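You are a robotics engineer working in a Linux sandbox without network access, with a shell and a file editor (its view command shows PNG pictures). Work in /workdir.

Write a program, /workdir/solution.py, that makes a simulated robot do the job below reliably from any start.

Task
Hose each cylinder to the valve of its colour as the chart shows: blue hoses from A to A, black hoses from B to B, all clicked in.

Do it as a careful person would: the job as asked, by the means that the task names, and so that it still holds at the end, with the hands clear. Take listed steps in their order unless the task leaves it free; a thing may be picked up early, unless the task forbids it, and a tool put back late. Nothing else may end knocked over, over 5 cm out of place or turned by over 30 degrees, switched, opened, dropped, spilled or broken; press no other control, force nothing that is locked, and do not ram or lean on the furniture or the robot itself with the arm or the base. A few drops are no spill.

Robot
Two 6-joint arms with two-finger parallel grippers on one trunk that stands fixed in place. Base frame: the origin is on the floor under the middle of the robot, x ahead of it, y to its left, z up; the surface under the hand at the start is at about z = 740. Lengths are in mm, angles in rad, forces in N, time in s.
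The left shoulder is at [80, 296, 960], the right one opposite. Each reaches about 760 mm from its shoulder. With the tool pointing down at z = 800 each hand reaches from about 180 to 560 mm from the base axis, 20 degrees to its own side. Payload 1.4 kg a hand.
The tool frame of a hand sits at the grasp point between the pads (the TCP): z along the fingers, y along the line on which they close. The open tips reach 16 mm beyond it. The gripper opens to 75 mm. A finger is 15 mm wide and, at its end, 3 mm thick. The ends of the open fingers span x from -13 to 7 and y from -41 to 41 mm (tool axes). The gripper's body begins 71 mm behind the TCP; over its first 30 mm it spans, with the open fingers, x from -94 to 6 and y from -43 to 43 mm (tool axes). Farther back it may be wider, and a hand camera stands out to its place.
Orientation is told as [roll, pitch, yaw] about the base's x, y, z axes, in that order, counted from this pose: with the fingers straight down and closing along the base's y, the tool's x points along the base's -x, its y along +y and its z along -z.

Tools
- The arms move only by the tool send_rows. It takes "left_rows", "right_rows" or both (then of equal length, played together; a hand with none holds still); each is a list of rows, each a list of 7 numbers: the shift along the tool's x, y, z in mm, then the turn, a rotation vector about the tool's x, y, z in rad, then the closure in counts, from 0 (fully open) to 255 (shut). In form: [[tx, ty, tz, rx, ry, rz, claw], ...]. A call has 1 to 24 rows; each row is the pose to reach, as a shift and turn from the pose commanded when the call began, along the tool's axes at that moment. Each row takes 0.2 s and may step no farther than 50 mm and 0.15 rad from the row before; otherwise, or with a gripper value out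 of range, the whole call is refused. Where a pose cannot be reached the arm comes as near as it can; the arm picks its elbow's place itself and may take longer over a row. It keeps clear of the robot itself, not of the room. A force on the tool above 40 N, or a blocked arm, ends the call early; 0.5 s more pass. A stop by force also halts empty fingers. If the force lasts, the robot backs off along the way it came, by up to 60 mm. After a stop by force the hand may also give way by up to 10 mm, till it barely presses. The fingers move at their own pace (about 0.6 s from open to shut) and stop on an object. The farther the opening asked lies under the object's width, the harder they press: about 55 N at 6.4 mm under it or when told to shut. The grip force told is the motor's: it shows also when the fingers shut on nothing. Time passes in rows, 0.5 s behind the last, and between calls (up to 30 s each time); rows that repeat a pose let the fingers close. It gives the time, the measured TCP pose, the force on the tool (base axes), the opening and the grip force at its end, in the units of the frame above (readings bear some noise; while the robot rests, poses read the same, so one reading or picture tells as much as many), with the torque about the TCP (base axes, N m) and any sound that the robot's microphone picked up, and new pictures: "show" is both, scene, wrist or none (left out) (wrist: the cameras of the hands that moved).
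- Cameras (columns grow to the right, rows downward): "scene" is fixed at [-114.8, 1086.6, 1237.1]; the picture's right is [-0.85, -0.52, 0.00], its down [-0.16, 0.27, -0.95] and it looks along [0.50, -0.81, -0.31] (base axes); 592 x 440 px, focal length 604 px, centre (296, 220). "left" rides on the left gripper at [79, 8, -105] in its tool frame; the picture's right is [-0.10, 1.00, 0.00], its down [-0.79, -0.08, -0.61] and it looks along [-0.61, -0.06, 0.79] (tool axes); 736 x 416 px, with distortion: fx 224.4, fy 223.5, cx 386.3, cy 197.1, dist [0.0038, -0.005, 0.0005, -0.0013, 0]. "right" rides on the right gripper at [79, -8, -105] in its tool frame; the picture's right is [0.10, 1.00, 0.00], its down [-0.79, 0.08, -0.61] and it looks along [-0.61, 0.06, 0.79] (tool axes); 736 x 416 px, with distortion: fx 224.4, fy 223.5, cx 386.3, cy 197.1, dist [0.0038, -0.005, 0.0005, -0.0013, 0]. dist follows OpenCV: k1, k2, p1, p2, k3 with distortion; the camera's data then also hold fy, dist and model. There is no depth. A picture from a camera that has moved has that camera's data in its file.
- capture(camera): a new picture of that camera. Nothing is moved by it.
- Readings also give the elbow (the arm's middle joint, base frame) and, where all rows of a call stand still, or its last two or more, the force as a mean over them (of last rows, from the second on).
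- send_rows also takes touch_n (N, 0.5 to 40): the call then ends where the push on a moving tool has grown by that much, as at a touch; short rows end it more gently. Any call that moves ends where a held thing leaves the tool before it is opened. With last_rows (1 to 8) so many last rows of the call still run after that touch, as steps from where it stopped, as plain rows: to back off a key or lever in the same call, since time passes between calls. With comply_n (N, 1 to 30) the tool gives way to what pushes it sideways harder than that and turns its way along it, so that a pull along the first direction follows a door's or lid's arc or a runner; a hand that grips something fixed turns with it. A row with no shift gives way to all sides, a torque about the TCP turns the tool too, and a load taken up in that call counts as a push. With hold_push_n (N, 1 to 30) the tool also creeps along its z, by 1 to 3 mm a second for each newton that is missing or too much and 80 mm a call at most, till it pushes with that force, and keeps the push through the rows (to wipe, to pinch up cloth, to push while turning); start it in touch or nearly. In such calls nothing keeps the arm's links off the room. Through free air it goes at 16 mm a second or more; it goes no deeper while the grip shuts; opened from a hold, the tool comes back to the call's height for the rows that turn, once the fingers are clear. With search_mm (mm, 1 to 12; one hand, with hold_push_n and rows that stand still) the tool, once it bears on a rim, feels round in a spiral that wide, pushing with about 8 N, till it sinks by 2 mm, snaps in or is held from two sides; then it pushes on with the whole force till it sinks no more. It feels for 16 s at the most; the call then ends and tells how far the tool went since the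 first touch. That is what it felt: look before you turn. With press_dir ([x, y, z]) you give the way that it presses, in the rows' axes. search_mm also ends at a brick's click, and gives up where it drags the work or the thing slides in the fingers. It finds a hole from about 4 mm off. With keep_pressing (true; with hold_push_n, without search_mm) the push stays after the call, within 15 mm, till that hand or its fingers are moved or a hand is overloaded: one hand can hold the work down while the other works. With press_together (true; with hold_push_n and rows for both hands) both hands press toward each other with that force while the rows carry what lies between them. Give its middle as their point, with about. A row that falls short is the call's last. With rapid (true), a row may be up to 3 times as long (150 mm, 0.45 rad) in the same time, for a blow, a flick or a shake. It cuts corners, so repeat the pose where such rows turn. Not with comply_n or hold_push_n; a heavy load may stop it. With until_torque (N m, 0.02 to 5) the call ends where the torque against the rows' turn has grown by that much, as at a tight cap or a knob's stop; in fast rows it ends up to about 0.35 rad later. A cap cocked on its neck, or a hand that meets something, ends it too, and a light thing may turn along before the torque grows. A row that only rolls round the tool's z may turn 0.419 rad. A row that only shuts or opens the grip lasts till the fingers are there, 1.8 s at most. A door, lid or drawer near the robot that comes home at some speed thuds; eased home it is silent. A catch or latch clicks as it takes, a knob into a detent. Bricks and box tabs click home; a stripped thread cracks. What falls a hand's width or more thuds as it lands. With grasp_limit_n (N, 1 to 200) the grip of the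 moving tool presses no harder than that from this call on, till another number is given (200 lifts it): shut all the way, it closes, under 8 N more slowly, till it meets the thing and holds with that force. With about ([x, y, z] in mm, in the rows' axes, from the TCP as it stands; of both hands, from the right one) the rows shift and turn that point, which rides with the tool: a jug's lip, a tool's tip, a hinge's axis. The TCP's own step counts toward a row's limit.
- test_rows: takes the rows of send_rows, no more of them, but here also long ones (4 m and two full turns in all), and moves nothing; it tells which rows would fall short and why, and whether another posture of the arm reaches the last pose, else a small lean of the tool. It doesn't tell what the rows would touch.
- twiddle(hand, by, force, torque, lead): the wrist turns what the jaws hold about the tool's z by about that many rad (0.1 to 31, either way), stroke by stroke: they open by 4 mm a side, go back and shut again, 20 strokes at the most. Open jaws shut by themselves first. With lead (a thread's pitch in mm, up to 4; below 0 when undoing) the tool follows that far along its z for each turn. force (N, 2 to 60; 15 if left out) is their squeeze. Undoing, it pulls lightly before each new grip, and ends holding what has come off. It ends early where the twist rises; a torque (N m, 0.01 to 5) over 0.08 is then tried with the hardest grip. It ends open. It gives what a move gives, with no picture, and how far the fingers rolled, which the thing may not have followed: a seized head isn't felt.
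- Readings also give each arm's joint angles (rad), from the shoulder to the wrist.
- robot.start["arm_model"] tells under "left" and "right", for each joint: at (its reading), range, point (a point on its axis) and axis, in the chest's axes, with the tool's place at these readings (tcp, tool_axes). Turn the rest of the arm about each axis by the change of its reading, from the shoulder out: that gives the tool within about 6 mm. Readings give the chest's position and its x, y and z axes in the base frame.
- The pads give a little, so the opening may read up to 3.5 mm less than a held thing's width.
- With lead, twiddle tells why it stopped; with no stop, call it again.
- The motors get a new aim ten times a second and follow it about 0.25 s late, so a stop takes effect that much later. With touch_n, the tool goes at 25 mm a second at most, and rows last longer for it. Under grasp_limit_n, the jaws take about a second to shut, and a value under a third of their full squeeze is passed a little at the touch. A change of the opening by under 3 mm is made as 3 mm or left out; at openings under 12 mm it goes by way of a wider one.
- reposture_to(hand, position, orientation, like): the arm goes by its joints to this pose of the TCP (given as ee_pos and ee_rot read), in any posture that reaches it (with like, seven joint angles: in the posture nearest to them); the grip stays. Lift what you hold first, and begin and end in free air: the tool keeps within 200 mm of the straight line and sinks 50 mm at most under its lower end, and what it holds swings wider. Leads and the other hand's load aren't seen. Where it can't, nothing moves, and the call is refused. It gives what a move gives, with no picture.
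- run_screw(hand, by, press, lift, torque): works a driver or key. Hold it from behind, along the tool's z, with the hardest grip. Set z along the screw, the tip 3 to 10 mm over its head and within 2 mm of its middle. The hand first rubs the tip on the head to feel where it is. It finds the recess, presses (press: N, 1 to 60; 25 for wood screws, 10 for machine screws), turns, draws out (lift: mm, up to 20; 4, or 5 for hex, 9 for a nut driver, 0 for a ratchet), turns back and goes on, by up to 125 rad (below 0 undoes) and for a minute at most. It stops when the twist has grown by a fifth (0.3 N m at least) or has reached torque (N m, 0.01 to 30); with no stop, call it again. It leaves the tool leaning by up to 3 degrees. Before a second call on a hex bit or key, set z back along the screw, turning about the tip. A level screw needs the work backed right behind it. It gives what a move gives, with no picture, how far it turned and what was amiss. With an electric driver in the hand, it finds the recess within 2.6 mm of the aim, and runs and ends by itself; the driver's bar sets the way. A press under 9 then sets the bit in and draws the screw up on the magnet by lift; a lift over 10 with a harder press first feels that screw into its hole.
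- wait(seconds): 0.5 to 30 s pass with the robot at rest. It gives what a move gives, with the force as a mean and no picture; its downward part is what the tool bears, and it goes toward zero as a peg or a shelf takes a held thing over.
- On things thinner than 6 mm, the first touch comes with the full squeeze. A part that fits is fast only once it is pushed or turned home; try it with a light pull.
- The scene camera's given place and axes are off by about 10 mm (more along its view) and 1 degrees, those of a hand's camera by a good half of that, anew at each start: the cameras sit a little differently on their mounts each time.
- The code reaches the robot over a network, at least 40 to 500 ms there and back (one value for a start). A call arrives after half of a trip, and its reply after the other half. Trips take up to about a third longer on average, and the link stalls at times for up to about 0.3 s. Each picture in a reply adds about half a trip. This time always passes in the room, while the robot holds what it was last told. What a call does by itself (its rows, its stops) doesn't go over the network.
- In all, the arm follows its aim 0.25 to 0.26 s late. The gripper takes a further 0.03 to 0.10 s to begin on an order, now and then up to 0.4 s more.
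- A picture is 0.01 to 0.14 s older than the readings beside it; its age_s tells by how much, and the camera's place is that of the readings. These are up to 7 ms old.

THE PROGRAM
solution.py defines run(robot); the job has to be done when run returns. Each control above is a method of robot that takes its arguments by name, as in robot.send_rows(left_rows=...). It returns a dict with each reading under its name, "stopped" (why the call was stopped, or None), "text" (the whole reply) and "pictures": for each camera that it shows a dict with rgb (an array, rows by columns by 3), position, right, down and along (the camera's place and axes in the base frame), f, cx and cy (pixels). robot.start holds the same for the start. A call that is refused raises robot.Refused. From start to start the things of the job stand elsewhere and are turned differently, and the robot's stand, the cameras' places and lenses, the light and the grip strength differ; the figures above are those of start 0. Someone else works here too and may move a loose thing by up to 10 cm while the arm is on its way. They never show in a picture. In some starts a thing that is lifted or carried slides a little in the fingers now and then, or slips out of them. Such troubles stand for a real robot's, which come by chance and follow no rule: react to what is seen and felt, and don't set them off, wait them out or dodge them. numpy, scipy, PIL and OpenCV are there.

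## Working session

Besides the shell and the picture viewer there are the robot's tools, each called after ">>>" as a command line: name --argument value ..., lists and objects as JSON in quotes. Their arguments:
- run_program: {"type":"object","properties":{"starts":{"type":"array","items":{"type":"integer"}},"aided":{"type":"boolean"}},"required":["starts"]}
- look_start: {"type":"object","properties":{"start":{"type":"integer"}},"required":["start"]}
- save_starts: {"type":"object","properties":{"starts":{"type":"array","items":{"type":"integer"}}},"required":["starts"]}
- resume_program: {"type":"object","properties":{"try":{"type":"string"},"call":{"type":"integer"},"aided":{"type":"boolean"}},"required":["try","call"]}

Start 0 reads:
t: 0.0
left_ee_pos: [317.9, 232.5, 953.7]
left_ee_rot: [-0.007, 0.003, -0.002]
left_wrist_force: [-0.5, 0.4, -0.7]
left_torque: [0.0, 0.02, 0.01]
left_grip_width: 74.9
left_grasp_force: 0.1
left_joint angles: [0.215, 0.148, 0.0, 1.772, 1.223, 1.564, 0.215]
left_elbow: [118.2, 287.1, 1221.1]
right_ee_pos: [354.0, -483.2, 952.5]
right_ee_rot: [-0.017, 0.0, -0.002]
right_wrist_force: [0.3, -0.3, -0.2]
right_torque: [0.0, -0.02, 0.0]
right_grip_width: 74.9
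right_grasp_force: 0.1
right_joint angles: [-0.489, 0.431, 0.0, 1.407, 1.295, 1.587, -0.487]
right_elbow: [175.1, -361.0, 1199.9]
chest position: [0.0, 0.0, 960.1]
chest axes: [[1.0, -0.0004, 0.0], [0.0004, 1.0, 0.0], [0.0, 0.0, 1.0]]
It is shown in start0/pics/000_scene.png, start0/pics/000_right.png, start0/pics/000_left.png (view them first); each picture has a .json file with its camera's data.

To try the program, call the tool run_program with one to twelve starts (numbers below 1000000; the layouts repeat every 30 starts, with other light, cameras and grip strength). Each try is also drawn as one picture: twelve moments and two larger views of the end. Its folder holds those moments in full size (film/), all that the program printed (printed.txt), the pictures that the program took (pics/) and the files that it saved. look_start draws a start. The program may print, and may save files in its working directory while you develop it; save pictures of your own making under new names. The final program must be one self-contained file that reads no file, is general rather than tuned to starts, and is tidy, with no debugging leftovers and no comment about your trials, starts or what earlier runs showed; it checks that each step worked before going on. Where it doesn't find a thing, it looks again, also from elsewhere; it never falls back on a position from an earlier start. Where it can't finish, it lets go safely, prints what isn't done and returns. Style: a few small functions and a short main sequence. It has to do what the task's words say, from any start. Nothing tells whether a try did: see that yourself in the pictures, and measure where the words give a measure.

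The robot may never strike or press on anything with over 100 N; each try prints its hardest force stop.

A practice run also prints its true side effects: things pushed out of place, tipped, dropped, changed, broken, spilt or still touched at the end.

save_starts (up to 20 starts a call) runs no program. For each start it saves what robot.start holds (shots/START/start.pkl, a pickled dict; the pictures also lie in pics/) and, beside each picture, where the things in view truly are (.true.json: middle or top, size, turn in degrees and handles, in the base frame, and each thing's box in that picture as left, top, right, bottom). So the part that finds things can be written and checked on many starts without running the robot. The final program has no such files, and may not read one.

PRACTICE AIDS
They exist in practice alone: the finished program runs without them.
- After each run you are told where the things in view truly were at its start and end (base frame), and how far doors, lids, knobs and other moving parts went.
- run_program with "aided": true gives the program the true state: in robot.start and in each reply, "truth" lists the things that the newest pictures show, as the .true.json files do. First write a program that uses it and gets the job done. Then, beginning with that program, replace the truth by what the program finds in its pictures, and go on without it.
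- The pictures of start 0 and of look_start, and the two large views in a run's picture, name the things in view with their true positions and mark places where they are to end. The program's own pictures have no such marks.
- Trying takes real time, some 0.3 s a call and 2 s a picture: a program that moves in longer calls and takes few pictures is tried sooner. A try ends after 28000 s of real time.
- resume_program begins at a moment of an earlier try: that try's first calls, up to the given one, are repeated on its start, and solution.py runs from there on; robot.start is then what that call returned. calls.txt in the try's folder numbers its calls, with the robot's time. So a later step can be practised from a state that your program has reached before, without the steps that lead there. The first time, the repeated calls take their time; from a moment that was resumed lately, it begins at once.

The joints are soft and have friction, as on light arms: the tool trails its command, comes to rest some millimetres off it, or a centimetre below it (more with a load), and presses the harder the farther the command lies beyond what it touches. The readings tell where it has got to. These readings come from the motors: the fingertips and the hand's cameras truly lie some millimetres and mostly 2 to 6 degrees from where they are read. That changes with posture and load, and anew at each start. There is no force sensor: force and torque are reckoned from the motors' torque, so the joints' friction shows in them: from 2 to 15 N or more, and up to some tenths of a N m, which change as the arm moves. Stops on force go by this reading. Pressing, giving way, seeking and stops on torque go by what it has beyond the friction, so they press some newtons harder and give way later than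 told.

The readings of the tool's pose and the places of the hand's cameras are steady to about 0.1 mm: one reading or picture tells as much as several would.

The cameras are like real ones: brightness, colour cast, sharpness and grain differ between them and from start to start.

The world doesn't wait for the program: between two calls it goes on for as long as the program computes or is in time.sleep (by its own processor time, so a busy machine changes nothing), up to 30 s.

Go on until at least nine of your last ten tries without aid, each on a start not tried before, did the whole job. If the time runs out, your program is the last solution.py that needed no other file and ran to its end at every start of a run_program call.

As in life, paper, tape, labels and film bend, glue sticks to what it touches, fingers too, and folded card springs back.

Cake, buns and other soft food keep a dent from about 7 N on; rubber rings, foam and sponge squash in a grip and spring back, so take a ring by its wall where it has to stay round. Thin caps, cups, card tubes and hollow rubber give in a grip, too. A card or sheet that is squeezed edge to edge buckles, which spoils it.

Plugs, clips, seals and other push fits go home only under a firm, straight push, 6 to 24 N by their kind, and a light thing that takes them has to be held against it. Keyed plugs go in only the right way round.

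```bash
cd /workdir; ls -laR . | head -50; cat start0/pics/*.json; nproc; python3 -c "import cv2, scipy, numpy; print(cv2.__version__, scipy.__version__, numpy.__version__)"; pip list 2>/dev/null
```

```text
.:
total 16
drwxr-xr-x  4 agent agent 4096 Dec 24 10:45 .
drwxr-xr-x 22 root  root  4096 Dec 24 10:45 ..
drwxr-xr-x  2 agent agent 4096 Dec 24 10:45 pics
drwxr-xr-x  3 agent agent 4096 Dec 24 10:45 start0

./pics:
total 8
drwxr-xr-x 2 agent agent 4096 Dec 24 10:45 .
drwxr-xr-x 4 agent agent 4096 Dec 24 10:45 ..

./start0:
total 12
drwxr-xr-x 3 agent agent 4096 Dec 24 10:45 .
drwxr-xr-x 4 agent agent 4096 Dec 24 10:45 ..
drwxr-xr-x 2 agent agent 4096 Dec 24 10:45 pics

./start0/pics:
total 1160
drwxr-xr-x 2 agent agent   4096 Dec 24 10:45 .
drwxr-xr-x 3 agent agent   4096 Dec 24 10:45 ..
-rw-r--r-- 1 agent agent    274 Jan  1  1970 000_left.json
-rw-r--r-- 1 agent agent 391254 Jan  1  1970 000_left.png
-rw-r--r-- 1 agent agent    275 Jan  1  1970 000_right.json
-rw-r--r-- 1 agent agent 416130 Jan  1  1970 000_right.png
-rw-r--r-- 1 agent agent    196 Jan  1  1970 000_scene.json
-rw-r--r-- 1 agent agent 354765 Jan  1  1970 000_scene.png
{"position": [239.0, 241.2, 1058.9], "right": [0.099, 0.9951, -0.0064], "down": [0.7878, -0.0744, 0.6115], "along": [0.608, -0.0656, -0.7912], "f": 224.4, "cx": 386.3, "cy": 197.1, "fy": 223.5, "dist": [0.0038, -0.005, 0.0005, -0.0013, 0], "model": "radial", "age_s": 0.023}{"position": [274.7, -487.9, 1056.7], "right": [-0.0942, 0.9954, -0.0174], "down": [0.7863, 0.0851, 0.612], "along": [0.6107, 0.0439, -0.7906], "f": 224.4, "cx": 386.3, "cy": 197.1, "fy": 223.5, "dist": [0.0038, -0.005, 0.0005, -0.0013, 0], "model": "radial", "age_s": 0.016}{"position": [-114.8, 1086.6, 1237.1], "right": [-0.853, -0.5218, 0.0], "down": [-0.1637, 0.2677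, -0.9495], "along": [0.4955, -0.81, -0.3138], "f": 604.4, "cx": 296.0, "cy": 220.0, "age_s": 0.107}2
4.12.0 1.16.1 2.3.5
```

View /workdir/start0/pics/000_scene.png

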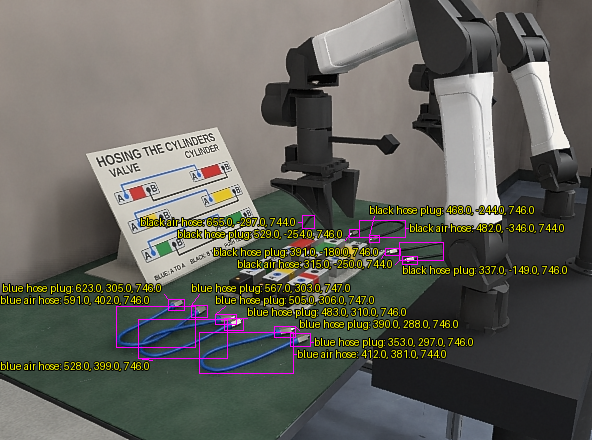

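View /workdir/start0/pics/000_right.png

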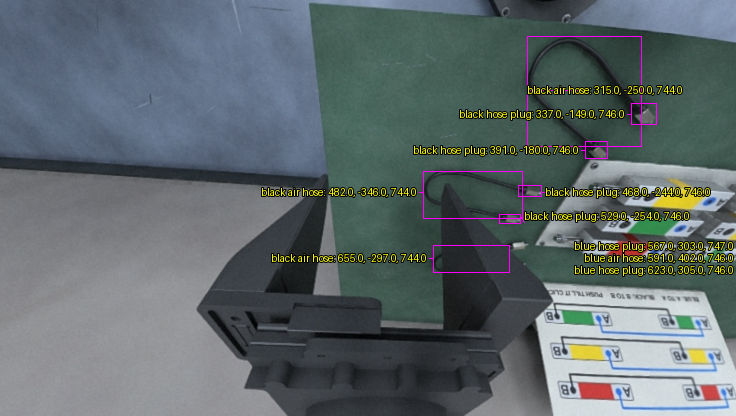

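View /workdir/start0/pics/000_left.png

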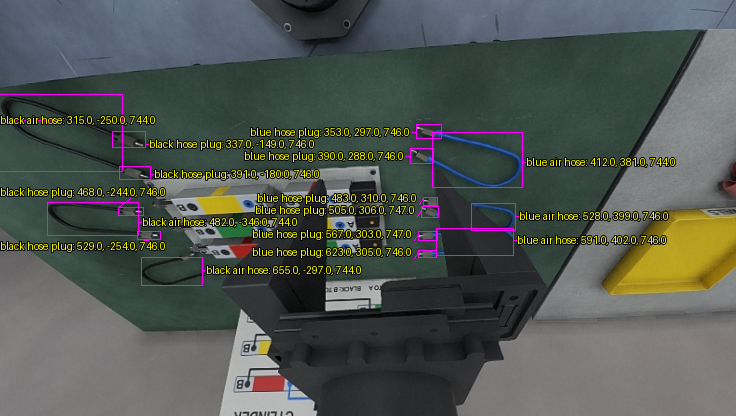

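>>> save_starts --starts '[0,1,2,3,4,5,6,7,8,9,10,11,12,13,14,15,16,17,18,19]'

```text
shots/0: start.pkl, pics/000_scene.true.json, pics/000_right.true.json, pics/000_left.true.json
shots/1: start.pkl, pics/000_scene.true.json, pics/000_right.true.json, pics/000_left.true.json
shots/2: start.pkl, pics/000_scene.true.json, pics/000_right.true.json, pics/000_left.true.json
shots/3: start.pkl, pics/000_scene.true.json, pics/000_right.true.json, pics/000_left.true.json
shots/4: start.pkl, pics/000_scene.true.json, pics/000_right.true.json, pics/000_left.true.json
shots/5: start.pkl, pics/000_scene.true.json, pics/000_right.true.json, pics/000_left.true.json
shots/6: start.pkl, pics/000_scene.true.json, pics/000_right.true.json, pics/000_left.true.json
shots/7: start.pkl, pics/000_scene.true.json, pics/000_right.true.json, pics/000_left.true.json
shots/8: start.pkl, pics/000_scene.true.json, pics/000_right.true.json, pics/000_left.true.json
shots/9: start.pkl, pics/000_scene.true.json, pics/000_right.true.json, pics/000_left.true.json
shots/10: start.pkl, pics/000_scene.true.json, pics/000_right.true.json, pics/000_left.true.json
shots/11: start.pkl, pics/000_scene.true.json, pics/000_right.true.json, pics/000_left.true.json
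shots/12: start.pkl, pics/000_scene.true.json, pics/000_right.true.json, pics/000_left.true.json
shots/13: start.pkl, pics/000_scene.true.json, pics/000_right.true.json, pics/000_left.true.json
shots/14: start.pkl, pics/000_scene.true.json, pics/000_right.true.json, pics/000_left.true.json
shots/15: start.pkl, pics/000_scene.true.json, pics/000_right.true.json, pics/000_left.true.json
shots/16: start.pkl, pics/000_scene.true.json, pics/000_right.true.json, pics/000_left.true.json
shots/17: start.pkl, pics/000_scene.true.json, pics/000_right.true.json, pics/000_left.true.json
shots/18: start.pkl, pics/000_scene.true.json, pics/000_right.true.json, pics/000_left.true.json
shots/19: start.pkl, pics/000_scene.true.json, pics/000_right.true.json, pics/000_left.true.json
```

>>> save_starts --starts '[20,21,22,23,24,25,26,27,28,29]'

```text
shots/20: start.pkl, pics/000_scene.true.json, pics/000_right.true.json, pics/000_left.true.json
shots/21: start.pkl, pics/000_scene.true.json, pics/000_right.true.json, pics/000_left.true.json
shots/22: start.pkl, pics/000_scene.true.json, pics/000_right.true.json, pics/000_left.true.json
shots/23: start.pkl, pics/000_scene.true.json, pics/000_right.true.json, pics/000_left.true.json
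shots/24: start.pkl, pics/000_scene.true.json, pics/000_right.true.json, pics/000_left.true.json
shots/25: start.pkl, pics/000_scene.true.json, pics/000_right.true.json, pics/000_left.true.json
shots/26: start.pkl, pics/000_scene.true.json, pics/000_right.true.json, pics/000_left.true.json
shots/27: start.pkl, pics/000_scene.true.json, pics/000_right.true.json, pics/000_left.true.json
shots/28: start.pkl, pics/000_scene.true.json, pics/000_right.true.json, pics/000_left.true.json
shots/29: start.pkl, pics/000_scene.true.json, pics/000_right.true.json, pics/000_left.true.json
```

```bash
cd /workdir; ls shots/0 shots/0/pics; cat shots/0/pics/000_scene.true.json; echo; cat shots/0/pics/000_left.true.json; echo; python3 -c "
import pickle
s=pickle.load(open('shots/0/start.pkl','rb'))
for k,v in s.items():
    if k=='pictures':
        for c,p in v.items(): print(c,{a:(b if a!='rgb' else b.shape) for a,b in p.items()})
    else: print(k,v)
"
```

```text
shots/0:
pics
start.pkl

shots/0/pics:
000_left.json
000_left.png
000_left.true.json
000_right.json
000_right.png
000_right.true.json
000_scene.json
000_scene.png
000_scene.true.json
{"time_s": 0.0, "things": [{"name": "blue air hose", "centre": [412.0, 381.0, 744.0], "corners": [[399.0, 302.0, 746.0], [455.0, 430.0, 743.0], [413.0, 445.0, 743.0], [359.0, 313.0, 746.0]], "top_z": 746.0, "box": [199, 332, 293, 373]}, {"name": "blue hose plug", "centre": [353.0, 297.0, 746.0], "size": [15.0, 13.0, 38.0], "yaw": -20.0, "tilt": 90, "foot_top_z": [740.0, 753.0], "box": [290, 333, 310, 346]}, {"name": "blue hose plug", "centre": [390.0, 288.0, 746.0], "size": [15.0, 13.0, 38.0], "yaw": -32.0, "tilt": 90, "foot_top_z": [740.0, 753.0], "box": [274, 326, 295, 337]}, {"name": "blue air hose", "centre": [528.0, 399.0, 746.0], "corners":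 [[513.0, 321.0, 748.0], [569.0, 449.0, 745.0], [526.0, 463.0, 743.0], [486.0, 326.0, 746.0]], "top_z": 749.0, "box": [138, 319, 227, 358]}, {"name": "blue hose plug", "centre": [483.0, 310.0, 746.0], "size": [15.0, 13.0, 38.0], "yaw": -12.0, "tilt": 90, "foot_top_z": [740.0, 753.0], "box": [224, 318, 243, 330]}, {"name": "blue hose plug", "centre": [505.0, 306.0, 747.0], "size": [15.0, 13.0, 38.0], "yaw": -29.0, "tilt": 86, "foot_top_z": [739.0, 755.0], "box": [215, 314, 236, 324]}, {"name": "blue air hose", "centre": [591.0, 402.0, 746.0], "corners": [[567.0, 320.0, 746.0], [623.0, 322.0, 746.0], [610.0, 462.0, 748.0], [565.0, 462.0, 750.0]], "top_z": 751.0, "box": [116, 306, 195, 347]}, {"name": "blue hose plug", "centre": [567.0, 303.0, 747.0], "size": [15.0, 13.0, 38.0], "yaw": 3.0, "tilt": 91, "foot_top_z": [740.0, 753.0], "box": [191, 305, 207, 317]}, {"name": "blue hose plug", "centre": [623.0, 305.0, 746.0], "size": [15.0, 13.0, 38.0], "yaw": 0.0, "tilt": 90, "foot_top_z": [740.0, 753.0], "box": [168, 299, 184, 310]}, {"name": "black air hose", "centre": [315.0, -250.0, 744.0], "corners": [[305.0, -314.0, 743.0], [383.0, -194.0, 746.0], [329.0, -163.0, 746.0], [266.0, -290.0, 743.0]], "top_z": 746.0, "box": [399, 242, 443, 260]}, {"name": "black hose plug", "centre": [337.0, -149.0, 746.0], "size": [15.0, 13.0, 38.0], "yaw": -30.0, "tilt": 90, "foot_top_z": [740.0, 753.0], "box": [402, 256, 417, 264]}, {"name": "black hose plug", "centre": [391.0, -180.0, 746.0], "size": [15.0, 13.0, 38.0], "yaw": -30.0, "tilt": 90, "foot_top_z": [740.0, 753.0], "box": [385, 248, 400, 255]}, {"name": "black air hose", "centre": [482.0, -346.0, 744.0], "corners": [[495.0, -410.0, 743.0], [526.0, -271.0, 746.0], [465.0, -261.0, 746.0], [450.0, -402.0, 743.0]], "top_z": 746.0, "box":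 [359, 220, 405, 237]}, {"name": "black hose plug", "centre": [468.0, -244.0, 746.0], "size": [15.0, 13.0, 38.0], "yaw": -9.0, "tilt": 90, "foot_top_z": [740.0, 753.0], "box": [369, 235, 379, 242]}, {"name": "black hose plug", "centre": [529.0, -254.0, 746.0], "size": [15.0, 13.0, 38.0], "yaw": -9.0, "tilt": 90, "foot_top_z": [740.0, 753.0], "box": [349, 229, 359, 237]}, {"name": "black air hose", "centre": [655.0, -297.0, 744.0], "corners": [[652.0, -361.0, 743.0], [696.0, -348.0, 743.0], [660.0, -210.0, 746.0], [601.0, -229.0, 746.0]], "top_z": 746.0, "box": [302, 215, 314, 228]}]}
{"time_s": 0.0, "things": [{"name": "blue air hose", "centre": [412.0, 381.0, 744.0], "corners": [[399.0, 302.0, 746.0], [455.0, 430.0, 743.0], [413.0, 445.0, 743.0], [359.0, 313.0, 746.0]], "top_z": 746.0, "box": [432, 132, 522, 187]}, {"name": "blue hose plug", "centre": [353.0, 297.0, 746.0], "size": [15.0, 13.0, 38.0], "yaw": -20.0, "tilt": 90, "foot_top_z": [740.0, 753.0], "box": [416, 124, 441, 138]}, {"name": "blue hose plug", "centre": [390.0, 288.0, 746.0], "size": [15.0, 13.0, 38.0], "yaw": -32.0, "tilt": 90, "foot_top_z": [740.0, 753.0], "box": [410, 148, 433, 163]}, {"name": "blue air hose", "centre": [528.0, 399.0, 746.0], "corners": [[513.0, 321.0, 748.0], [569.0, 449.0, 745.0], [526.0, 463.0, 743.0], [486.0, 326.0, 746.0]], "top_z": 749.0, "box": [471, 203, 515, 230]}, {"name": "blue hose plug", "centre": [483.0, 310.0, 746.0], "size": [15.0, 13.0, 38.0], "yaw": -12.0, "tilt": 90, "foot_top_z": [740.0, 753.0], "box": [423, 197, 437, 205]}, {"name": "blue hose plug", "centre": [505.0, 306.0, 747.0], "size": [15.0, 13.0, 38.0], "yaw": -29.0, "tilt": 86, "foot_top_z": [739.0, 755.0], "box": [421, 206, 438, 217]}, {"name": "blue air hose", "centre": [591.0, 402.0, 746.0], "corners":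 [[567.0, 320.0, 746.0], [623.0, 322.0, 746.0], [610.0, 462.0, 748.0], [565.0, 462.0, 750.0]], "top_z": 751.0, "box": [436, 228, 513, 255]}, {"name": "blue hose plug", "centre": [567.0, 303.0, 747.0], "size": [15.0, 13.0, 38.0], "yaw": 3.0, "tilt": 91, "foot_top_z": [740.0, 753.0], "box": [418, 231, 437, 240]}, {"name": "blue hose plug", "centre": [623.0, 305.0, 746.0], "size": [15.0, 13.0, 38.0], "yaw": 0.0, "tilt": 90, "foot_top_z": [740.0, 753.0], "box": [418, 250, 436, 257]}, {"name": "black air hose", "centre": [315.0, -250.0, 744.0], "corners": [[305.0, -314.0, 743.0], [383.0, -194.0, 746.0], [329.0, -163.0, 746.0], [266.0, -290.0, 743.0]], "top_z": 746.0, "box": [-1, 94, 122, 171]}, {"name": "black hose plug", "centre": [337.0, -149.0, 746.0], "size": [15.0, 13.0, 38.0], "yaw": -30.0, "tilt": 90, "foot_top_z": [740.0, 753.0], "box": [112, 131, 145, 147]}, {"name": "black hose plug", "centre": [391.0, -180.0, 746.0], "size": [15.0, 13.0, 38.0], "yaw": -30.0, "tilt": 90, "foot_top_z": [740.0, 753.0], "box": [119, 166, 150, 179]}, {"name": "black air hose", "centre": [482.0, -346.0, 744.0], "corners": [[495.0, -410.0, 743.0], [526.0, -271.0, 746.0], [465.0, -261.0, 746.0], [450.0, -402.0, 743.0]], "top_z": 746.0, "box": [47, 202, 138, 235]}, {"name": "black hose plug", "centre": [468.0, -244.0, 746.0], "size": [15.0, 13.0, 38.0], "yaw": -9.0, "tilt": 90, "foot_top_z": [740.0, 753.0], "box": [118, 207, 143, 215]}, {"name": "black hose plug", "centre": [529.0, -254.0, 746.0], "size": [15.0, 13.0, 38.0], "yaw": -9.0, "tilt": 90, "foot_top_z": [740.0, 753.0], "box": [137, 231, 160, 239]}, {"name": "black air hose", "centre": [655.0, -297.0, 744.0], "corners": [[652.0, -361.0, 743.0], [696.0, -348.0, 743.0], [660.0, -210.0, 746.0], [601.0, -229.0, 746.0]], "top_z": 746.0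, "box": [141, 257, 202, 285]}]}
stopped None
text t: 0.0
left_ee_pos: [317.9, 232.5, 953.7]
left_ee_rot: [-0.007, 0.003, -0.002]
left_wrist_force: [-0.5, 0.4, -0.7]
left_torque: [0.0, 0.02, 0.01]
left_grip_width: 74.9
left_grasp_force: 0.1
left_joint angles: [0.215, 0.148, 0.0, 1.772, 1.223, 1.564, 0.215]
left_elbow: [118.2, 287.1, 1221.1]
right_ee_pos: [354.0, -483.2, 952.5]
right_ee_rot: [-0.017, 0.0, -0.002]
right_wrist_force: [0.3, -0.3, -0.2]
right_torque: [0.0, -0.02, 0.0]
right_grip_width: 74.9
right_grasp_force: 0.1
right_joint angles: [-0.489, 0.431, 0.0, 1.407, 1.295, 1.587, -0.487]
right_elbow: [175.1, -361.0, 1199.9]
chest position: [0.0, 0.0, 960.1]
chest axes: [[1.0, -0.0004, 0.0], [0.0004, 1.0, 0.0], [0.0, 0.0, 1.0]]
t 0.0
left_ee_pos [317.9, 232.5, 953.7]
left_ee_rot [-0.007, 0.003, -0.002]
left_wrist_force [-0.5, 0.4, -0.7]
left_torque [0.0, 0.02, 0.01]
left_grip_width 74.9
left_grasp_force 0.1
left_joint angles [0.215, 0.148, 0.0, 1.772, 1.223, 1.564, 0.215]
left_elbow [118.2, 287.1, 1221.1]
right_ee_pos [354.0, -483.2, 952.5]
right_ee_rot [-0.017, 0.0, -0.002]
right_wrist_force [0.3, -0.3, -0.2]
right_torque [0.0, -0.02, 0.0]
right_grip_width 74.9
right_grasp_force 0.1
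right_joint angles [-0.489, 0.431, 0.0, 1.407, 1.295, 1.587, -0.487]
right_elbow [175.1, -361.0, 1199.9]
chest position [0.0, 0.0, 960.1]
chest axes [[1.0, -0.0004, 0.0], [0.0004, 1.0, 0.0], [0.0, 0.0, 1.0]]
scene {'position': array([-114.8, 1086.6, 1237.1]), 'right': array([-0.853 , -0.5218,  0.    ]), 'down': array([-0.1637,  0.2677, -0.9495]), 'along': array([ 0.4955, -0.81  , -0.3138]), 'f': 604.4, 'cx': 296.0, 'cy': 220.0, 'age_s': 0.107, 'rgb': (440, 592, 3)}
right {'position': array([ 274.7, -487.9, 1056.7]), 'right': array([-0.0942,  0.9954, -0.0174]), 'down': array([0.7863, 0.0851, 0.612 ]), 'along': array([ 0.6107,  0.0439, -0.7906]), 'f': 224.4, 'cx': 386.3, 'cy': 197.1, 'fy': 223.5, 'dist': array([ 0.0038, -0.005 ,  0.0005, -0.0013,  0.    ]), 'model': 'radial', 'age_s': 0.016, 'rgb': (416, 736, 3)}
left {'position': array([ 239. ,  241.2, 1058.9]), 'right': array([ 0.099 ,  0.9951, -0.0064]), 'down': array([ 0.7878, -0.0744,  0.6115]), 'along': array([ 0.608 , -0.0656, -0.7912]), 'f': 224.4, 'cx': 386.3, 'cy': 197.1, 'fy': 223.5, 'dist': array([ 0.0038, -0.005 ,  0.0005, -0.0013,  0.    ]), 'model': 'radial', 'age_s': 0.023, 'rgb': (416, 736, 3)}
arm_model {'left': {'at': [0.21537, 0.14818, 0.0, 1.77168, 1.22295, 1.56364, 0.21468], 'range': [[-2.58309, 3.01942], [-1.53589, 2.05949], [0.0, 0.0], [0.03491, 3.05433], [-1.53589, 1.53589], [0.03491, 3.10669], [-2.05949, 2.05949]], 'point': [[60.0, 300.0, -40.9], [79.5, 295.7, 0.0], [79.5, 295.7, 0.0], [117.6, 287.4, 261.1], [362.6, 233.8, 233.7], [401.1, 225.4, 159.7], [362.4, 233.6, 124.4]], 'axis': [[0.0, 0.0, -1.0], [0.2138, 0.9769, 0.0], [0.0, 0.0, 0.0], [0.2138, 0.9769, 0.0], [0.2138, 0.9769, 0.0], [0.9769, -0.2138, -0.0012], [0.0027, 0.0068, 1.0]], 'slides': [False, False, False, False, False, False, False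], 'tcp': [318.0, 232.7, -6.5], 'tool_axes': [[-1.0, 0.0008, 0.0027], [0.0008, 1.0, -0.0068], [-0.0027, -0.0068, -1.0]]}, 'right': {'at': [-0.48939, 0.43162, 0.0, 1.40726, 1.29416, 1.58598, -0.4873], 'range': [[-2.58309, 3.01942], [-1.53589, 2.05949], [0.0, 0.0], [0.03491, 3.05433], [-1.53589, 1.53589], [0.03491, 3.10669], [-2.05949, 2.05949]], 'point': [[60.0, -300.0, -40.9], [77.7, -309.4, 0.0], [77.7, -309.4, 0.0], [175.1, -361.3, 239.8], [397.7, -479.8, 232.8], [433.1, -498.7, 159.1], [398.2, -480.8, 123.5]], 'axis': [[0.0, 0.0, 1.0], [0.4701, 0.8826, 0.0], [0.0, 0.0, 0.0], [0.4701, 0.8826, 0.0], [0.4701, 0.8826, 0.0], [-0.8826, 0.4701, -0.0086], [0.0004, -0.0175, -0.9998]], 'slides': [False, False, False, False, False, False, False], 'tcp': [354.3, -483.0, -7.5], 'tool_axes': [[-1.0, 0.0021, -0.0004], [0.0021, 0.9998, -0.0175], [0.0004, -0.0175, -0.9998]]}}
```

```bash
cd /workdir; mkdir -p v; cat > mont.py <<'E'
import sys, cv2, numpy as np
def mont(files, out, cols=2, scale=1.0):
    ims=[cv2.imread(f) if isinstance(f,str) else f for f in files]
    ims=[cv2.resize(i,None,fx=scale,fy=scale,interpolation=cv2.INTER_CUBIC if scale>1 else cv2.INTER_AREA) for i in ims]
    h=max(i.shape[0] for i in ims); w=max(i.shape[1] for i in ims)
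    rows=(len(ims)+cols-1)//cols
    M=np.zeros((rows*h,cols*w,3),np.uint8)
    for k,i in enumerate(ims):
        r,c=divmod(k,cols); M[r*h:r*h+i.shape[0],c*w:c*w+i.shape[1]]=i
    cv2.imwrite(out,M)
if __name__=='__main__':
    mont(sys.argv[4:],sys.argv[1],int(sys.argv[2]),float(sys.argv[3]))
E
python3 mont.py v/a.png 3 1 shots/{0,1,2,3,4,5}/pics/000_scene.png; python3 mont.py v/b.png 2 1 shots/{1,2,3}/pics/000_{right,left}.png
python3 - <<'E'
import json,pickle,collections
names=collections.Counter()
for s in range(30):
    st=pickle.load(open(f'/workdir/shots/{s}/start.pkl','rb'))
    T={}
    for c in ['scene','left','right']:
        for t in json.load(open(f'/workdir/shots/{s}/pics/000_{c}.true.json'))['things']:
            T[(t['name'],tuple(t['centre']))]=t
    for k in T: names[k[0]]+=1
    print(s,st['left_ee_pos'],st['right_ee_pos'],st['pictures']['scene']['position'],st['chest position'])
    for n in ['blue hose plug','black hose plug']:
        print('   ',n[:5],[(int(t['centre'][0]),int(t['centre'][1]),int(t['yaw'])) for k,t in T.items() if k[0]==n], set(t['centre'][2] for k,t in T.items() if k[0]==n))
print(names)
E
```

```text
0 [317.9, 232.5, 953.7] [354.0, -483.2, 952.5] [-114.8 1086.6 1237.1] [0.0, 0.0, 960.1]
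    blue  [(353, 297, -20), (390, 288, -32), (483, 310, -12), (505, 306, -29), (567, 303, 3), (623, 305, 0)] {746.0, 747.0}
    black [(337, -149, -30), (391, -180, -30), (468, -244, -9), (529, -254, -9)] {746.0}
1 [311.4, 119.2, 954.2] [310.9, -119.9, 991.0] [   10.5 -1435.2  1736.2] [-0.0, 0.0, 960.0]
    blue  [(282, 140, -20), (340, 119, -20), (338, 209, 17), (398, 227, 17), (550, 242, 3), (612, 246, 3)] {746.0, 747.0}
    black [(287, -129, -39), (335, -168, -39), (405, -292, -14), (465, -306, -14)] {746.0}
2 [309.4, 124.8, 954.3] [304.7, -135.1, 995.2] [  24.1  743.6 1258.5] [-0.2, -0.0, 960.1]
    blue  [(238, 199, 18), (297, 218, 18), (366, 252, -3), (428, 249, -3), (520, 227, 2), (582, 229, 2)] {746.0}
    black [(237, -196, -17), (296, -214, -17), (293, -306, 13), (354, -292, 13)] {746.0, 747.0}
3 [253.4, 99.7, 1016.0] [252.4, -99.1, 1013.2] [ 210.   621.9 1541.5] [-0.1, 0.0, 960.0]
    blue  [(257, 100, -24), (314, 75, -24), (408, 245, -27), (463, 216, -27), (504, 292, -17), (563, 273, -17)] {746.0}
    black [(267, -238, 6), (328, -231, 6), (423, -322, 4), (485, -317, 4)] {746.0}
4 [346.9, 189.1, 953.8] [281.4, -435.2, 952.4] [ 325.8  752.5 1473.1] [0.0, 0.0, 959.9]
    blue  [(277, 166, -6), (338, 159, -7), (405, 261, -11), (466, 249, -11), (576, 297, 10), (637, 307, 10)] {746.0}
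    black [(374, -208, -18), (433, -227, -18), (473, -220, 5), (535, -215, 5)] {746.0}
5 [324.5, 224.4, 989.7] [272.5, -26.5, 953.1] [ 244.6 -109.9 1771.4] [-0.0, 0.0, 960.1]
    blue  [(353, 361, -33), (396, 322, -36), (467, 313, 21), (512, 322, 13), (573, 337, 16), (632, 354, 16)] {746.0, 747.0}
    black [(367, -192, -19), (434, -214, -22), (407, -159, -6), (469, -161, -5)] {746.0, 747.0}
6 [339.6, 196.8, 953.9] [267.7, -52.8, 953.5] [ -53.6  823.2 1056.7] [-0.0, 0.1, 960.0]
    blue  [(288, 267, -3), (350, 263, -3), (393, 315, -6), (455, 308, -6), (479, 245, 20), (537, 267, 20)] {746.0}
    black [(302, -217, -12), (363, -229, -12), (401, -233, -8), (462, -242, -8)] {746.0}
7 [300.4, 147.4, 991.5] [300.6, -142.4, 1020.2] [  82.   802.2 1167.6] [-0.0, 0.0, 960.1]
    blue  [(239, 247, 17), (299, 265, 17), (375, 275, -7), (437, 267, -7), (554, 148, 22), (612, 171, 22)] {746.0}
    black [(203, -162, -3), (265, -165, -3), (378, -325, 18), (422, -319, 26)] {746.0, 747.0}
8 [299.3, 258.8, 1011.9] [271.4, -37.5, 953.5] [  15.8  881.1 1168. ] [-0.2, -0.1, 960.3]
    blue  [(334, 381, 9), (395, 391, 9), (336, 289, 6), (398, 295, 5), (561, 317, -19), (620, 296, -19)] {746.0}
    black [(229, -81, -10), (291, -92, -9), (361, -219, 7), (423, -211, 7)] {746.0}
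9 [324.1, 527.0, 953.4] [266.3, -462.2, 989.3] [ 194.7  194.9 1834.8] [0.1, -0.1, 960.1]
    blue  [(280, 200, -7), (342, 192, -7), (467, 191, 1), (529, 192, 1), (609, 195, 12), (670, 207, 12)] {746.0}
    black [(363, -335, -3), (425, -338, -3), (439, -256, 0), (501, -257, 0)] {746.0}
10 [312.8, 119.1, 994.4] [313.1, -113.9, 954.2] [ 134.7  812.8 1157.2] [-0.0, 0.0, 960.1]
    blue  [(266, 234, -15), (325, 217, -15), (365, 281, -14), (425, 265, -14), (510, 232, -30), (563, 201, -30)] {746.0}
    black [(247, -275, -29), (301, -306, -29), (377, -258, -28), (431, -287, -28)] {746.0}
11 [318.5, 104.0, 955.0] [314.0, -111.3, 989.1] [ 134.2 -703.1 1484.9] [-0.1, -0.1, 960.2]
    blue  [(247, 258, -37), (280, 226, -44), (354, 209, 8), (413, 211, 8), (502, 202, -17), (562, 184, -18)] {746.0, 747.0}
    black [(203, -245, 2), (265, -246, 2), (372, -277, 134), (378, -299, 97)] {746.0, 747.0, 748.0}
12 [199.6, 520.5, 1011.7] [302.8, -391.6, 949.6] [ 181.2 -160.4 1789.5] [0.1, -0.1, 959.9]
    blue  [(376, 469, -26), (418, 446, -31), (475, 421, -177), (499, 428, -135), (612, 396, 23), (669, 421, 23)] {746.0, 747.0, 748.0}
    black [(290, -36, -15), (350, -52, -15), (453, -151, 19), (506, -133, 22)] {746.0}
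13 [242.0, 487.0, 1022.7] [279.9, -440.0, 952.4] [ 166.2   67.4 1823. ] [-0.1, -0.1, 960.2]
    blue  [(305, 240, 11), (366, 251, 10), (450, 300, 4), (512, 305, 4), (559, 248, -8), (621, 240, -8)] {746.0}
    black [(330, -205, -10), (391, -216, -10), (447, -274, -6), (509, -280, -6)] {746.0}
14 [287.6, 169.3, 1026.8] [259.5, -81.8, 998.5] [ -227.6 -1319.7  1741.2] [-0.1, -0.1, 960.1]
    blue  [(206, 273, 148), (231, 264, -174), (348, 218, 27), (404, 246, 26), (448, 264, 4), (510, 268, 4)] {746.0, 747.0, 748.0}
    black [(232, -310, -4), (290, -312, -3), (282, -227, -19), (341, -248, -19)] {746.0, 747.0}
15 [340.2, 202.8, 954.9] [268.5, -457.9, 952.9] [ 215.8 -315.8 1794.6] [-0.1, 0.2, 960.1]
    blue  [(335, 184, -15), (394, 168, -15), (476, 252, -24), (532, 226, -24), (647, 240, -33), (699, 206, -33)] {746.0}
    black [(323, -239, -4), (385, -244, -4), (478, -280, 25), (534, -254, 25)] {746.0}
16 [329.0, 284.6, 1017.3] [270.7, -31.9, 980.4] [  54.5  767.  1379.1] [-0.1, -0.0, 960.0]
    blue  [(248, 342, -8), (309, 333, -8), (349, 323, 2), (411, 325, 2), (447, 357, -6), (509, 351, -6)] {746.0}
    black [(200, -177, 25), (243, -160, 32), (322, -148, -30), (349, -153, -16)] {746.0, 747.0}
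17 [243.7, 483.2, 989.0] [278.1, -440.9, 1011.2] [ 208.4    2.3 1823. ] [0.1, -0.1, 960.0]
    blue  [(352, 263, 34), (404, 297, 34), (453, 276, -3), (515, 273, -3), (638, 298, -8), (700, 290, -8)] {746.0}
    black [(340, -219, -15), (400, -235, -15), (465, -218, -11), (526, -229, -11)] {746.0}
18 [334.2, 209.0, 984.0] [271.3, -34.0, 953.0] [-576.1 1125.6 1768.6] [-0.1, -0.1, 960.0]
    blue  [(305, 304, 34), (356, 338, 34), (405, 336, 27), (460, 364, 27), (512, 301, -15), (572, 285, -15)] {746.0}
    black [(264, -155, -31), (317, -187, -31), (424, -185, -23), (481, -209, -23)] {746.0}
19 [257.3, 89.4, 1022.2] [266.0, -462.0, 984.8] [ 310.9  223.4 1807.1] [-0.0, -0.1, 960.0]
    blue  [(279, 114, 1), (341, 116, 1), (465, 233, 33), (517, 266, 33), (563, 204, 1), (625, 204, 1)] {746.0}
    black [(360, -295, -26), (416, -322, -26), (457, -265, 13), (517, -252, 13)] {746.0}
20 [354.7, 220.5, 953.9] [318.0, -99.5, 953.7] [  26.4 -763.5 1364.8] [-0.0, -0.0, 960.1]
    blue  [(237, 176, -22), (294, 153, -22), (360, 220, -8), (421, 212, -8), (499, 234, 19), (558, 254, 19)] {746.0, 747.0}
    black [(231, -210, -12), (292, -223, -12), (308, -317, 20), (367, -296, 20)] {746.0}
21 [206.7, 517.4, 979.9] [272.3, -3.4, 953.2] [  98.7 -238.8 2080.1] [-0.1, 0.1, 960.1]
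    blue  [(313, 341, 18), (372, 360, 18), (472, 369, 1), (534, 371, 1), (626, 393, -6), (688, 387, -6)] {746.0}
    black [(346, -85, -33), (398, -119, -33), (470, -192, 16), (496, -182, 35)] {746.0, 747.0}
22 [329.2, 212.5, 952.7] [269.9, -44.5, 998.3] [ 107.4 -664.3 1396.8] [-0.1, 0.1, 960.1]
    blue  [(291, 286, 29), (345, 315, 29), (393, 305, -12), (454, 292, -12), (546, 355, -19), (605, 335, -19)] {746.0}
    black [(256, -204, 0), (318, -204, 0), (428, -150, -6), (489, -155, -7)] {746.0}
23 [322.9, 84.9, 955.4] [308.8, -127.2, 954.1] [ 243.5 -260.7 1787.9] [-0.0, 0.1, 960.0]
    blue  [(331, 106, -2), (393, 104, -2), (463, 155, 25), (519, 181, 25), (632, 108, -24), (689, 83, -24)] {746.0}
    black [(360, -352, 0), (422, -352, 0), (479, -318, -4), (541, -322, -4)] {746.0}
24 [319.7, 234.6, 998.1] [272.2, -25.4, 979.4] [ 325.4 -787.3 1212.7] [-0.1, -0.1, 960.1]
    blue  [(180, 298, -9), (241, 288, -9), (372, 328, -30), (426, 297, -30), (476, 324, -30), (530, 293, -30)] {746.0}
    black [(212, -123, -7), (273, -131, -7), (306, -219, 11), (366, -206, 12)] {746.0}
25 [271.3, 449.2, 997.4] [349.5, -183.5, 953.4] [ 228.3   25.3 1820.1] [-0.0, 0.1, 960.1]
    blue  [(347, 148, -16), (404, 136, -20), (522, 153, 180), (542, 162, -143), (596, 177, 19), (655, 197, 19)] {746.0, 747.0, 748.0}
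    black [(319, -277, 22), (376, -253, 22), (458, -347, -122), (493, -321, -169)] {746.0, 747.0}
26 [365.4, 279.1, 953.3] [270.7, -31.4, 954.1] [ 203.8  973.8 1105.4] [-0.1, 0.1, 959.9]
    blue  [(257, 313, -15), (317, 297, -15), (345, 374, 26), (401, 401, 26), (522, 399, -2), (584, 397, -2)] {746.0, 747.0}
    black [(252, -57, 30), (306, -26, 30), (369, -112, -16), (429, -129, -16)] {746.0}
27 [299.4, 148.3, 984.6] [319.1, -97.5, 953.9] [ -10.1 1341.2 1757.4] [-0.0, 0.0, 960.2]
    blue  [(313, 231, -9), (375, 221, -9), (408, 247, 1), (470, 248, 1), (540, 250, -10), (601, 239, -10)] {746.0}
    black [(232, -263, -12), (293, -276, -12), (386, -260, -8), (448, -269, -8)] {746.0}
28 [364.9, 257.1, 954.2] [292.0, -415.1, 1001.5] [ 163.4 -147.  1799. ] [-0.1, -0.2, 960.0]
    blue  [(351, 347, -1), (413, 346, -1), (396, 265, 25), (452, 291, 25), (503, 308, 17), (563, 326, 17)] {746.0}
    black [(331, -182, -16), (391, -199, -16), (469, -175, 22), (525, -158, 24)] {746.0, 747.0}
29 [262.8, 466.5, 993.9] [254.9, -98.2, 1014.3] [ 315.3  366.  1785.4] [0.1, -0.1, 960.0]
    blue  [(372, 261, 23), (437, 289, 29), (473, 190, 32), (526, 222, 32), (600, 251, 20), (658, 272, 20)] {746.0, 747.0}
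    black [(335, -231, 18), (394, -212, 18), (444, -280, 5), (506, -276, 6)] {746.0}
Counter({'blue hose plug': 180, 'black hose plug': 120, 'blue air hose': 90, 'black air hose': 90})
```

View /workdir/v/a.png

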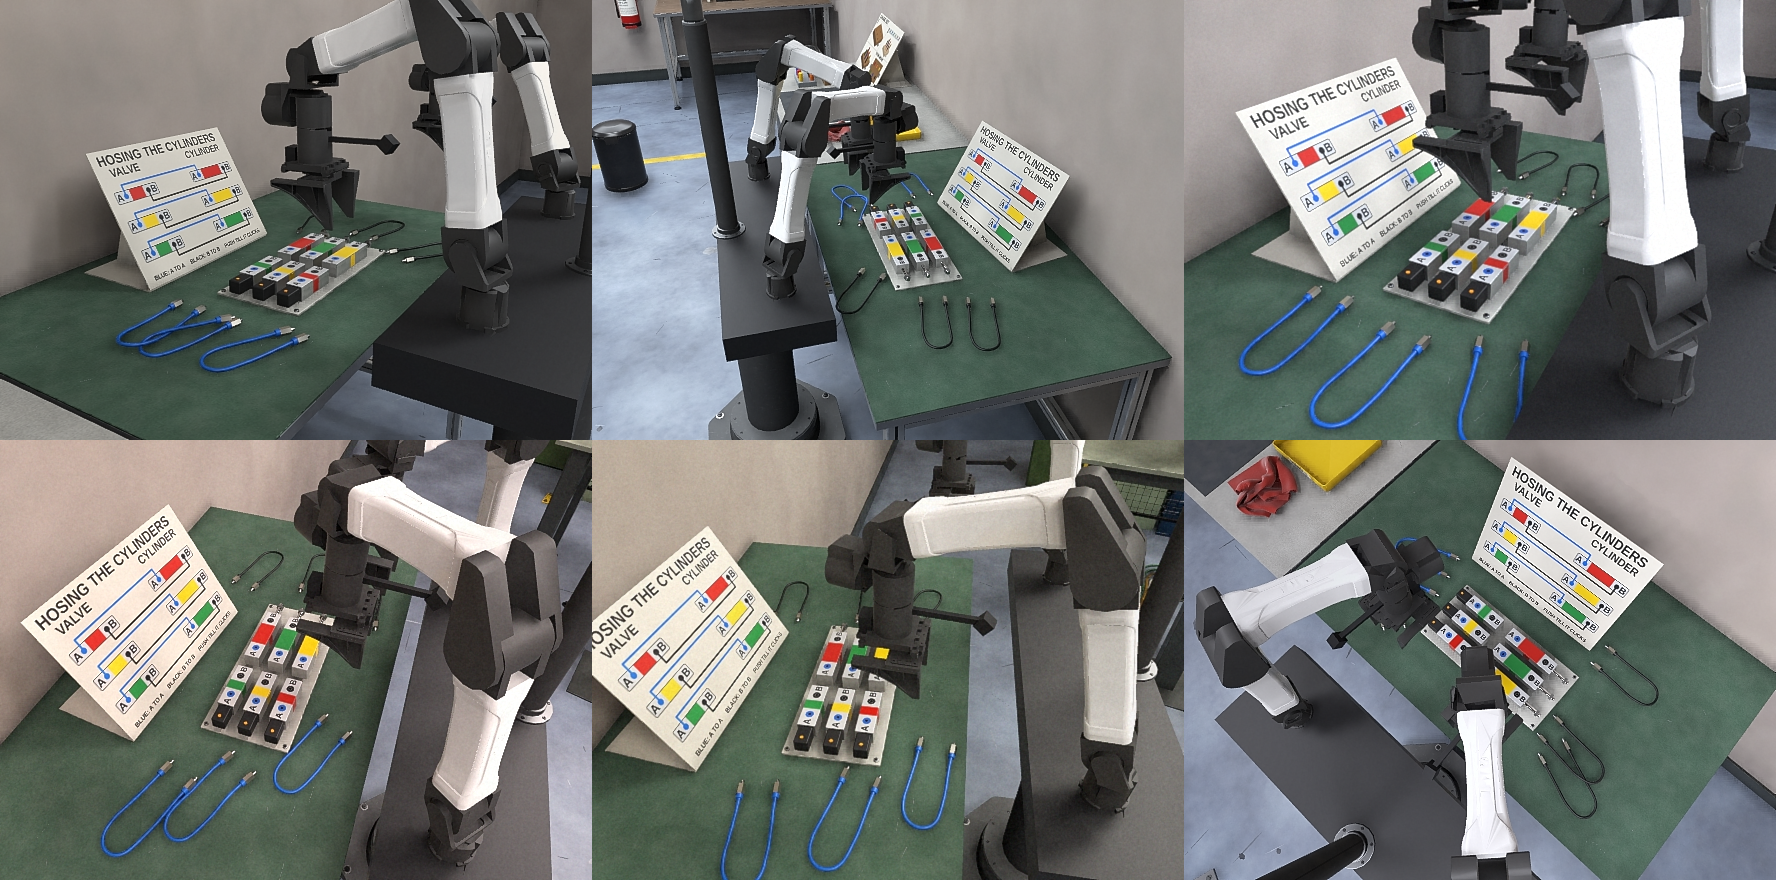

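View /workdir/v/b.png

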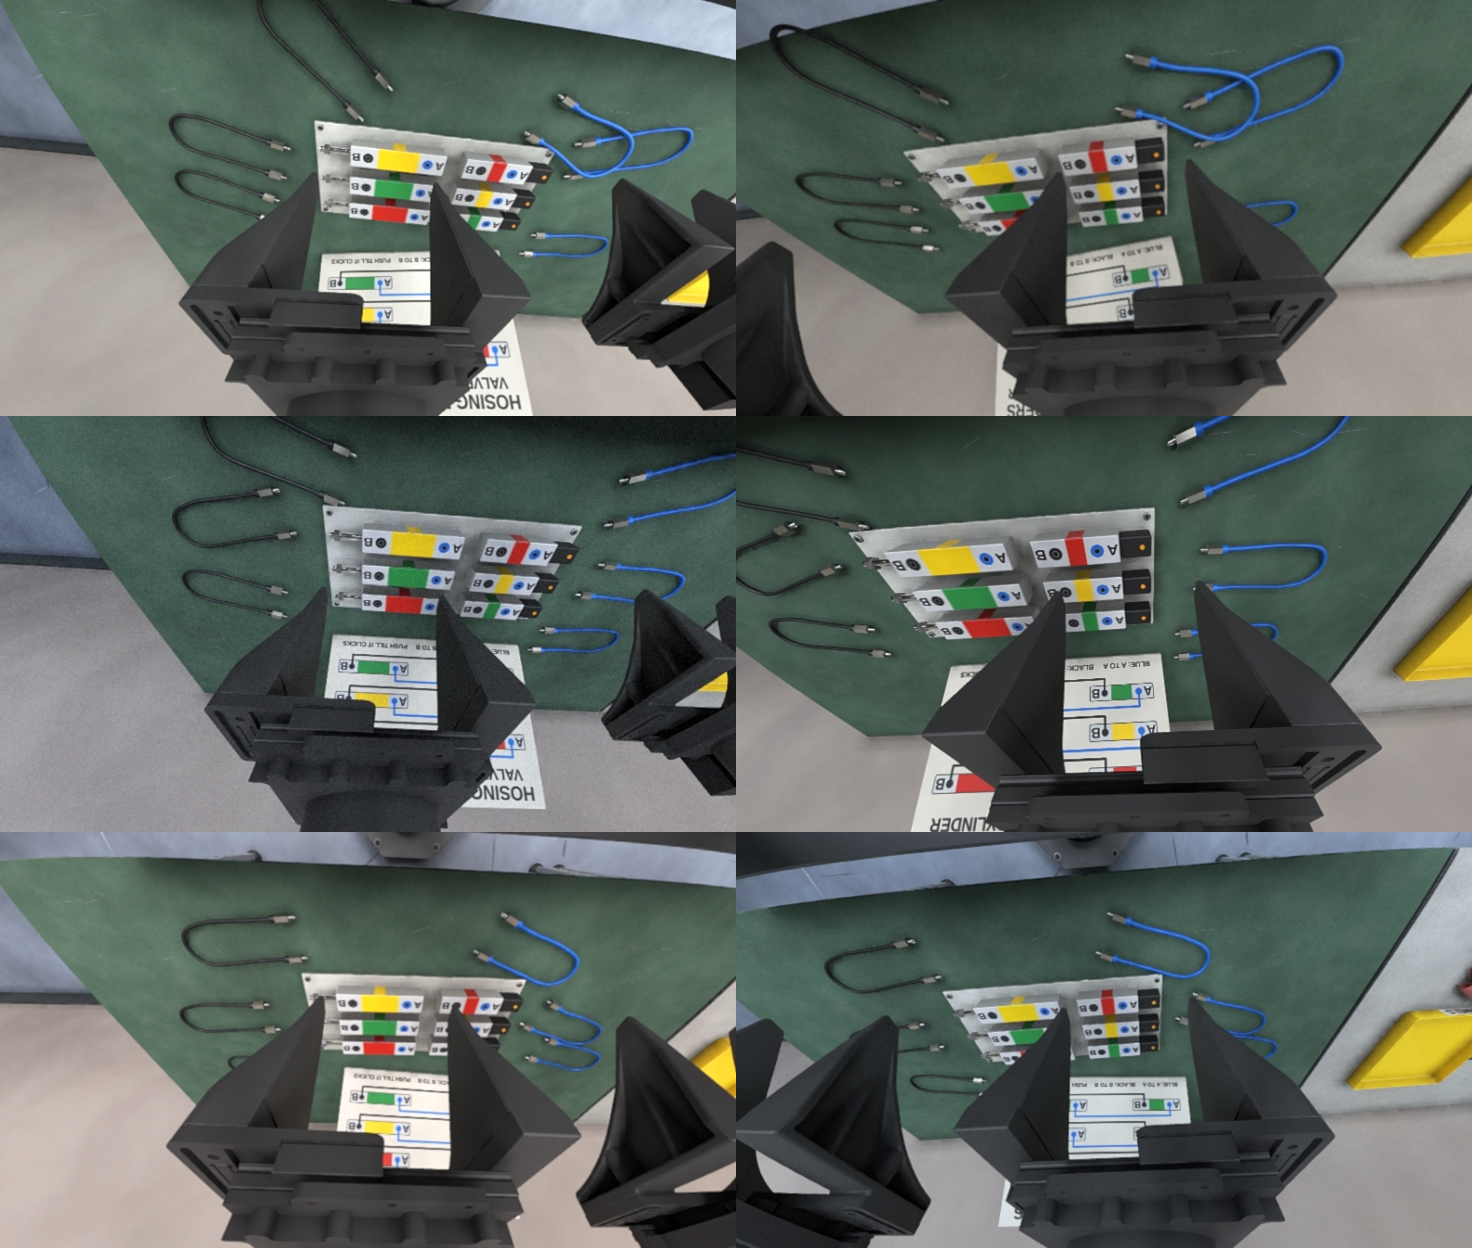

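```bash
cd /workdir; python3 mont.py v/a.png 3 1 shots/{6,7,8,9,10,11,12,13,14}/pics/000_scene.png; python3 mont.py v/b.png 3 1 shots/{15,16,17,18,19,20,21,22,23}/pics/000_scene.png;  python3 mont.py v/c.png 3 1 shots/{24,25,26,27,28,29}/pics/000_scene.png
```

```text
(no output)
```

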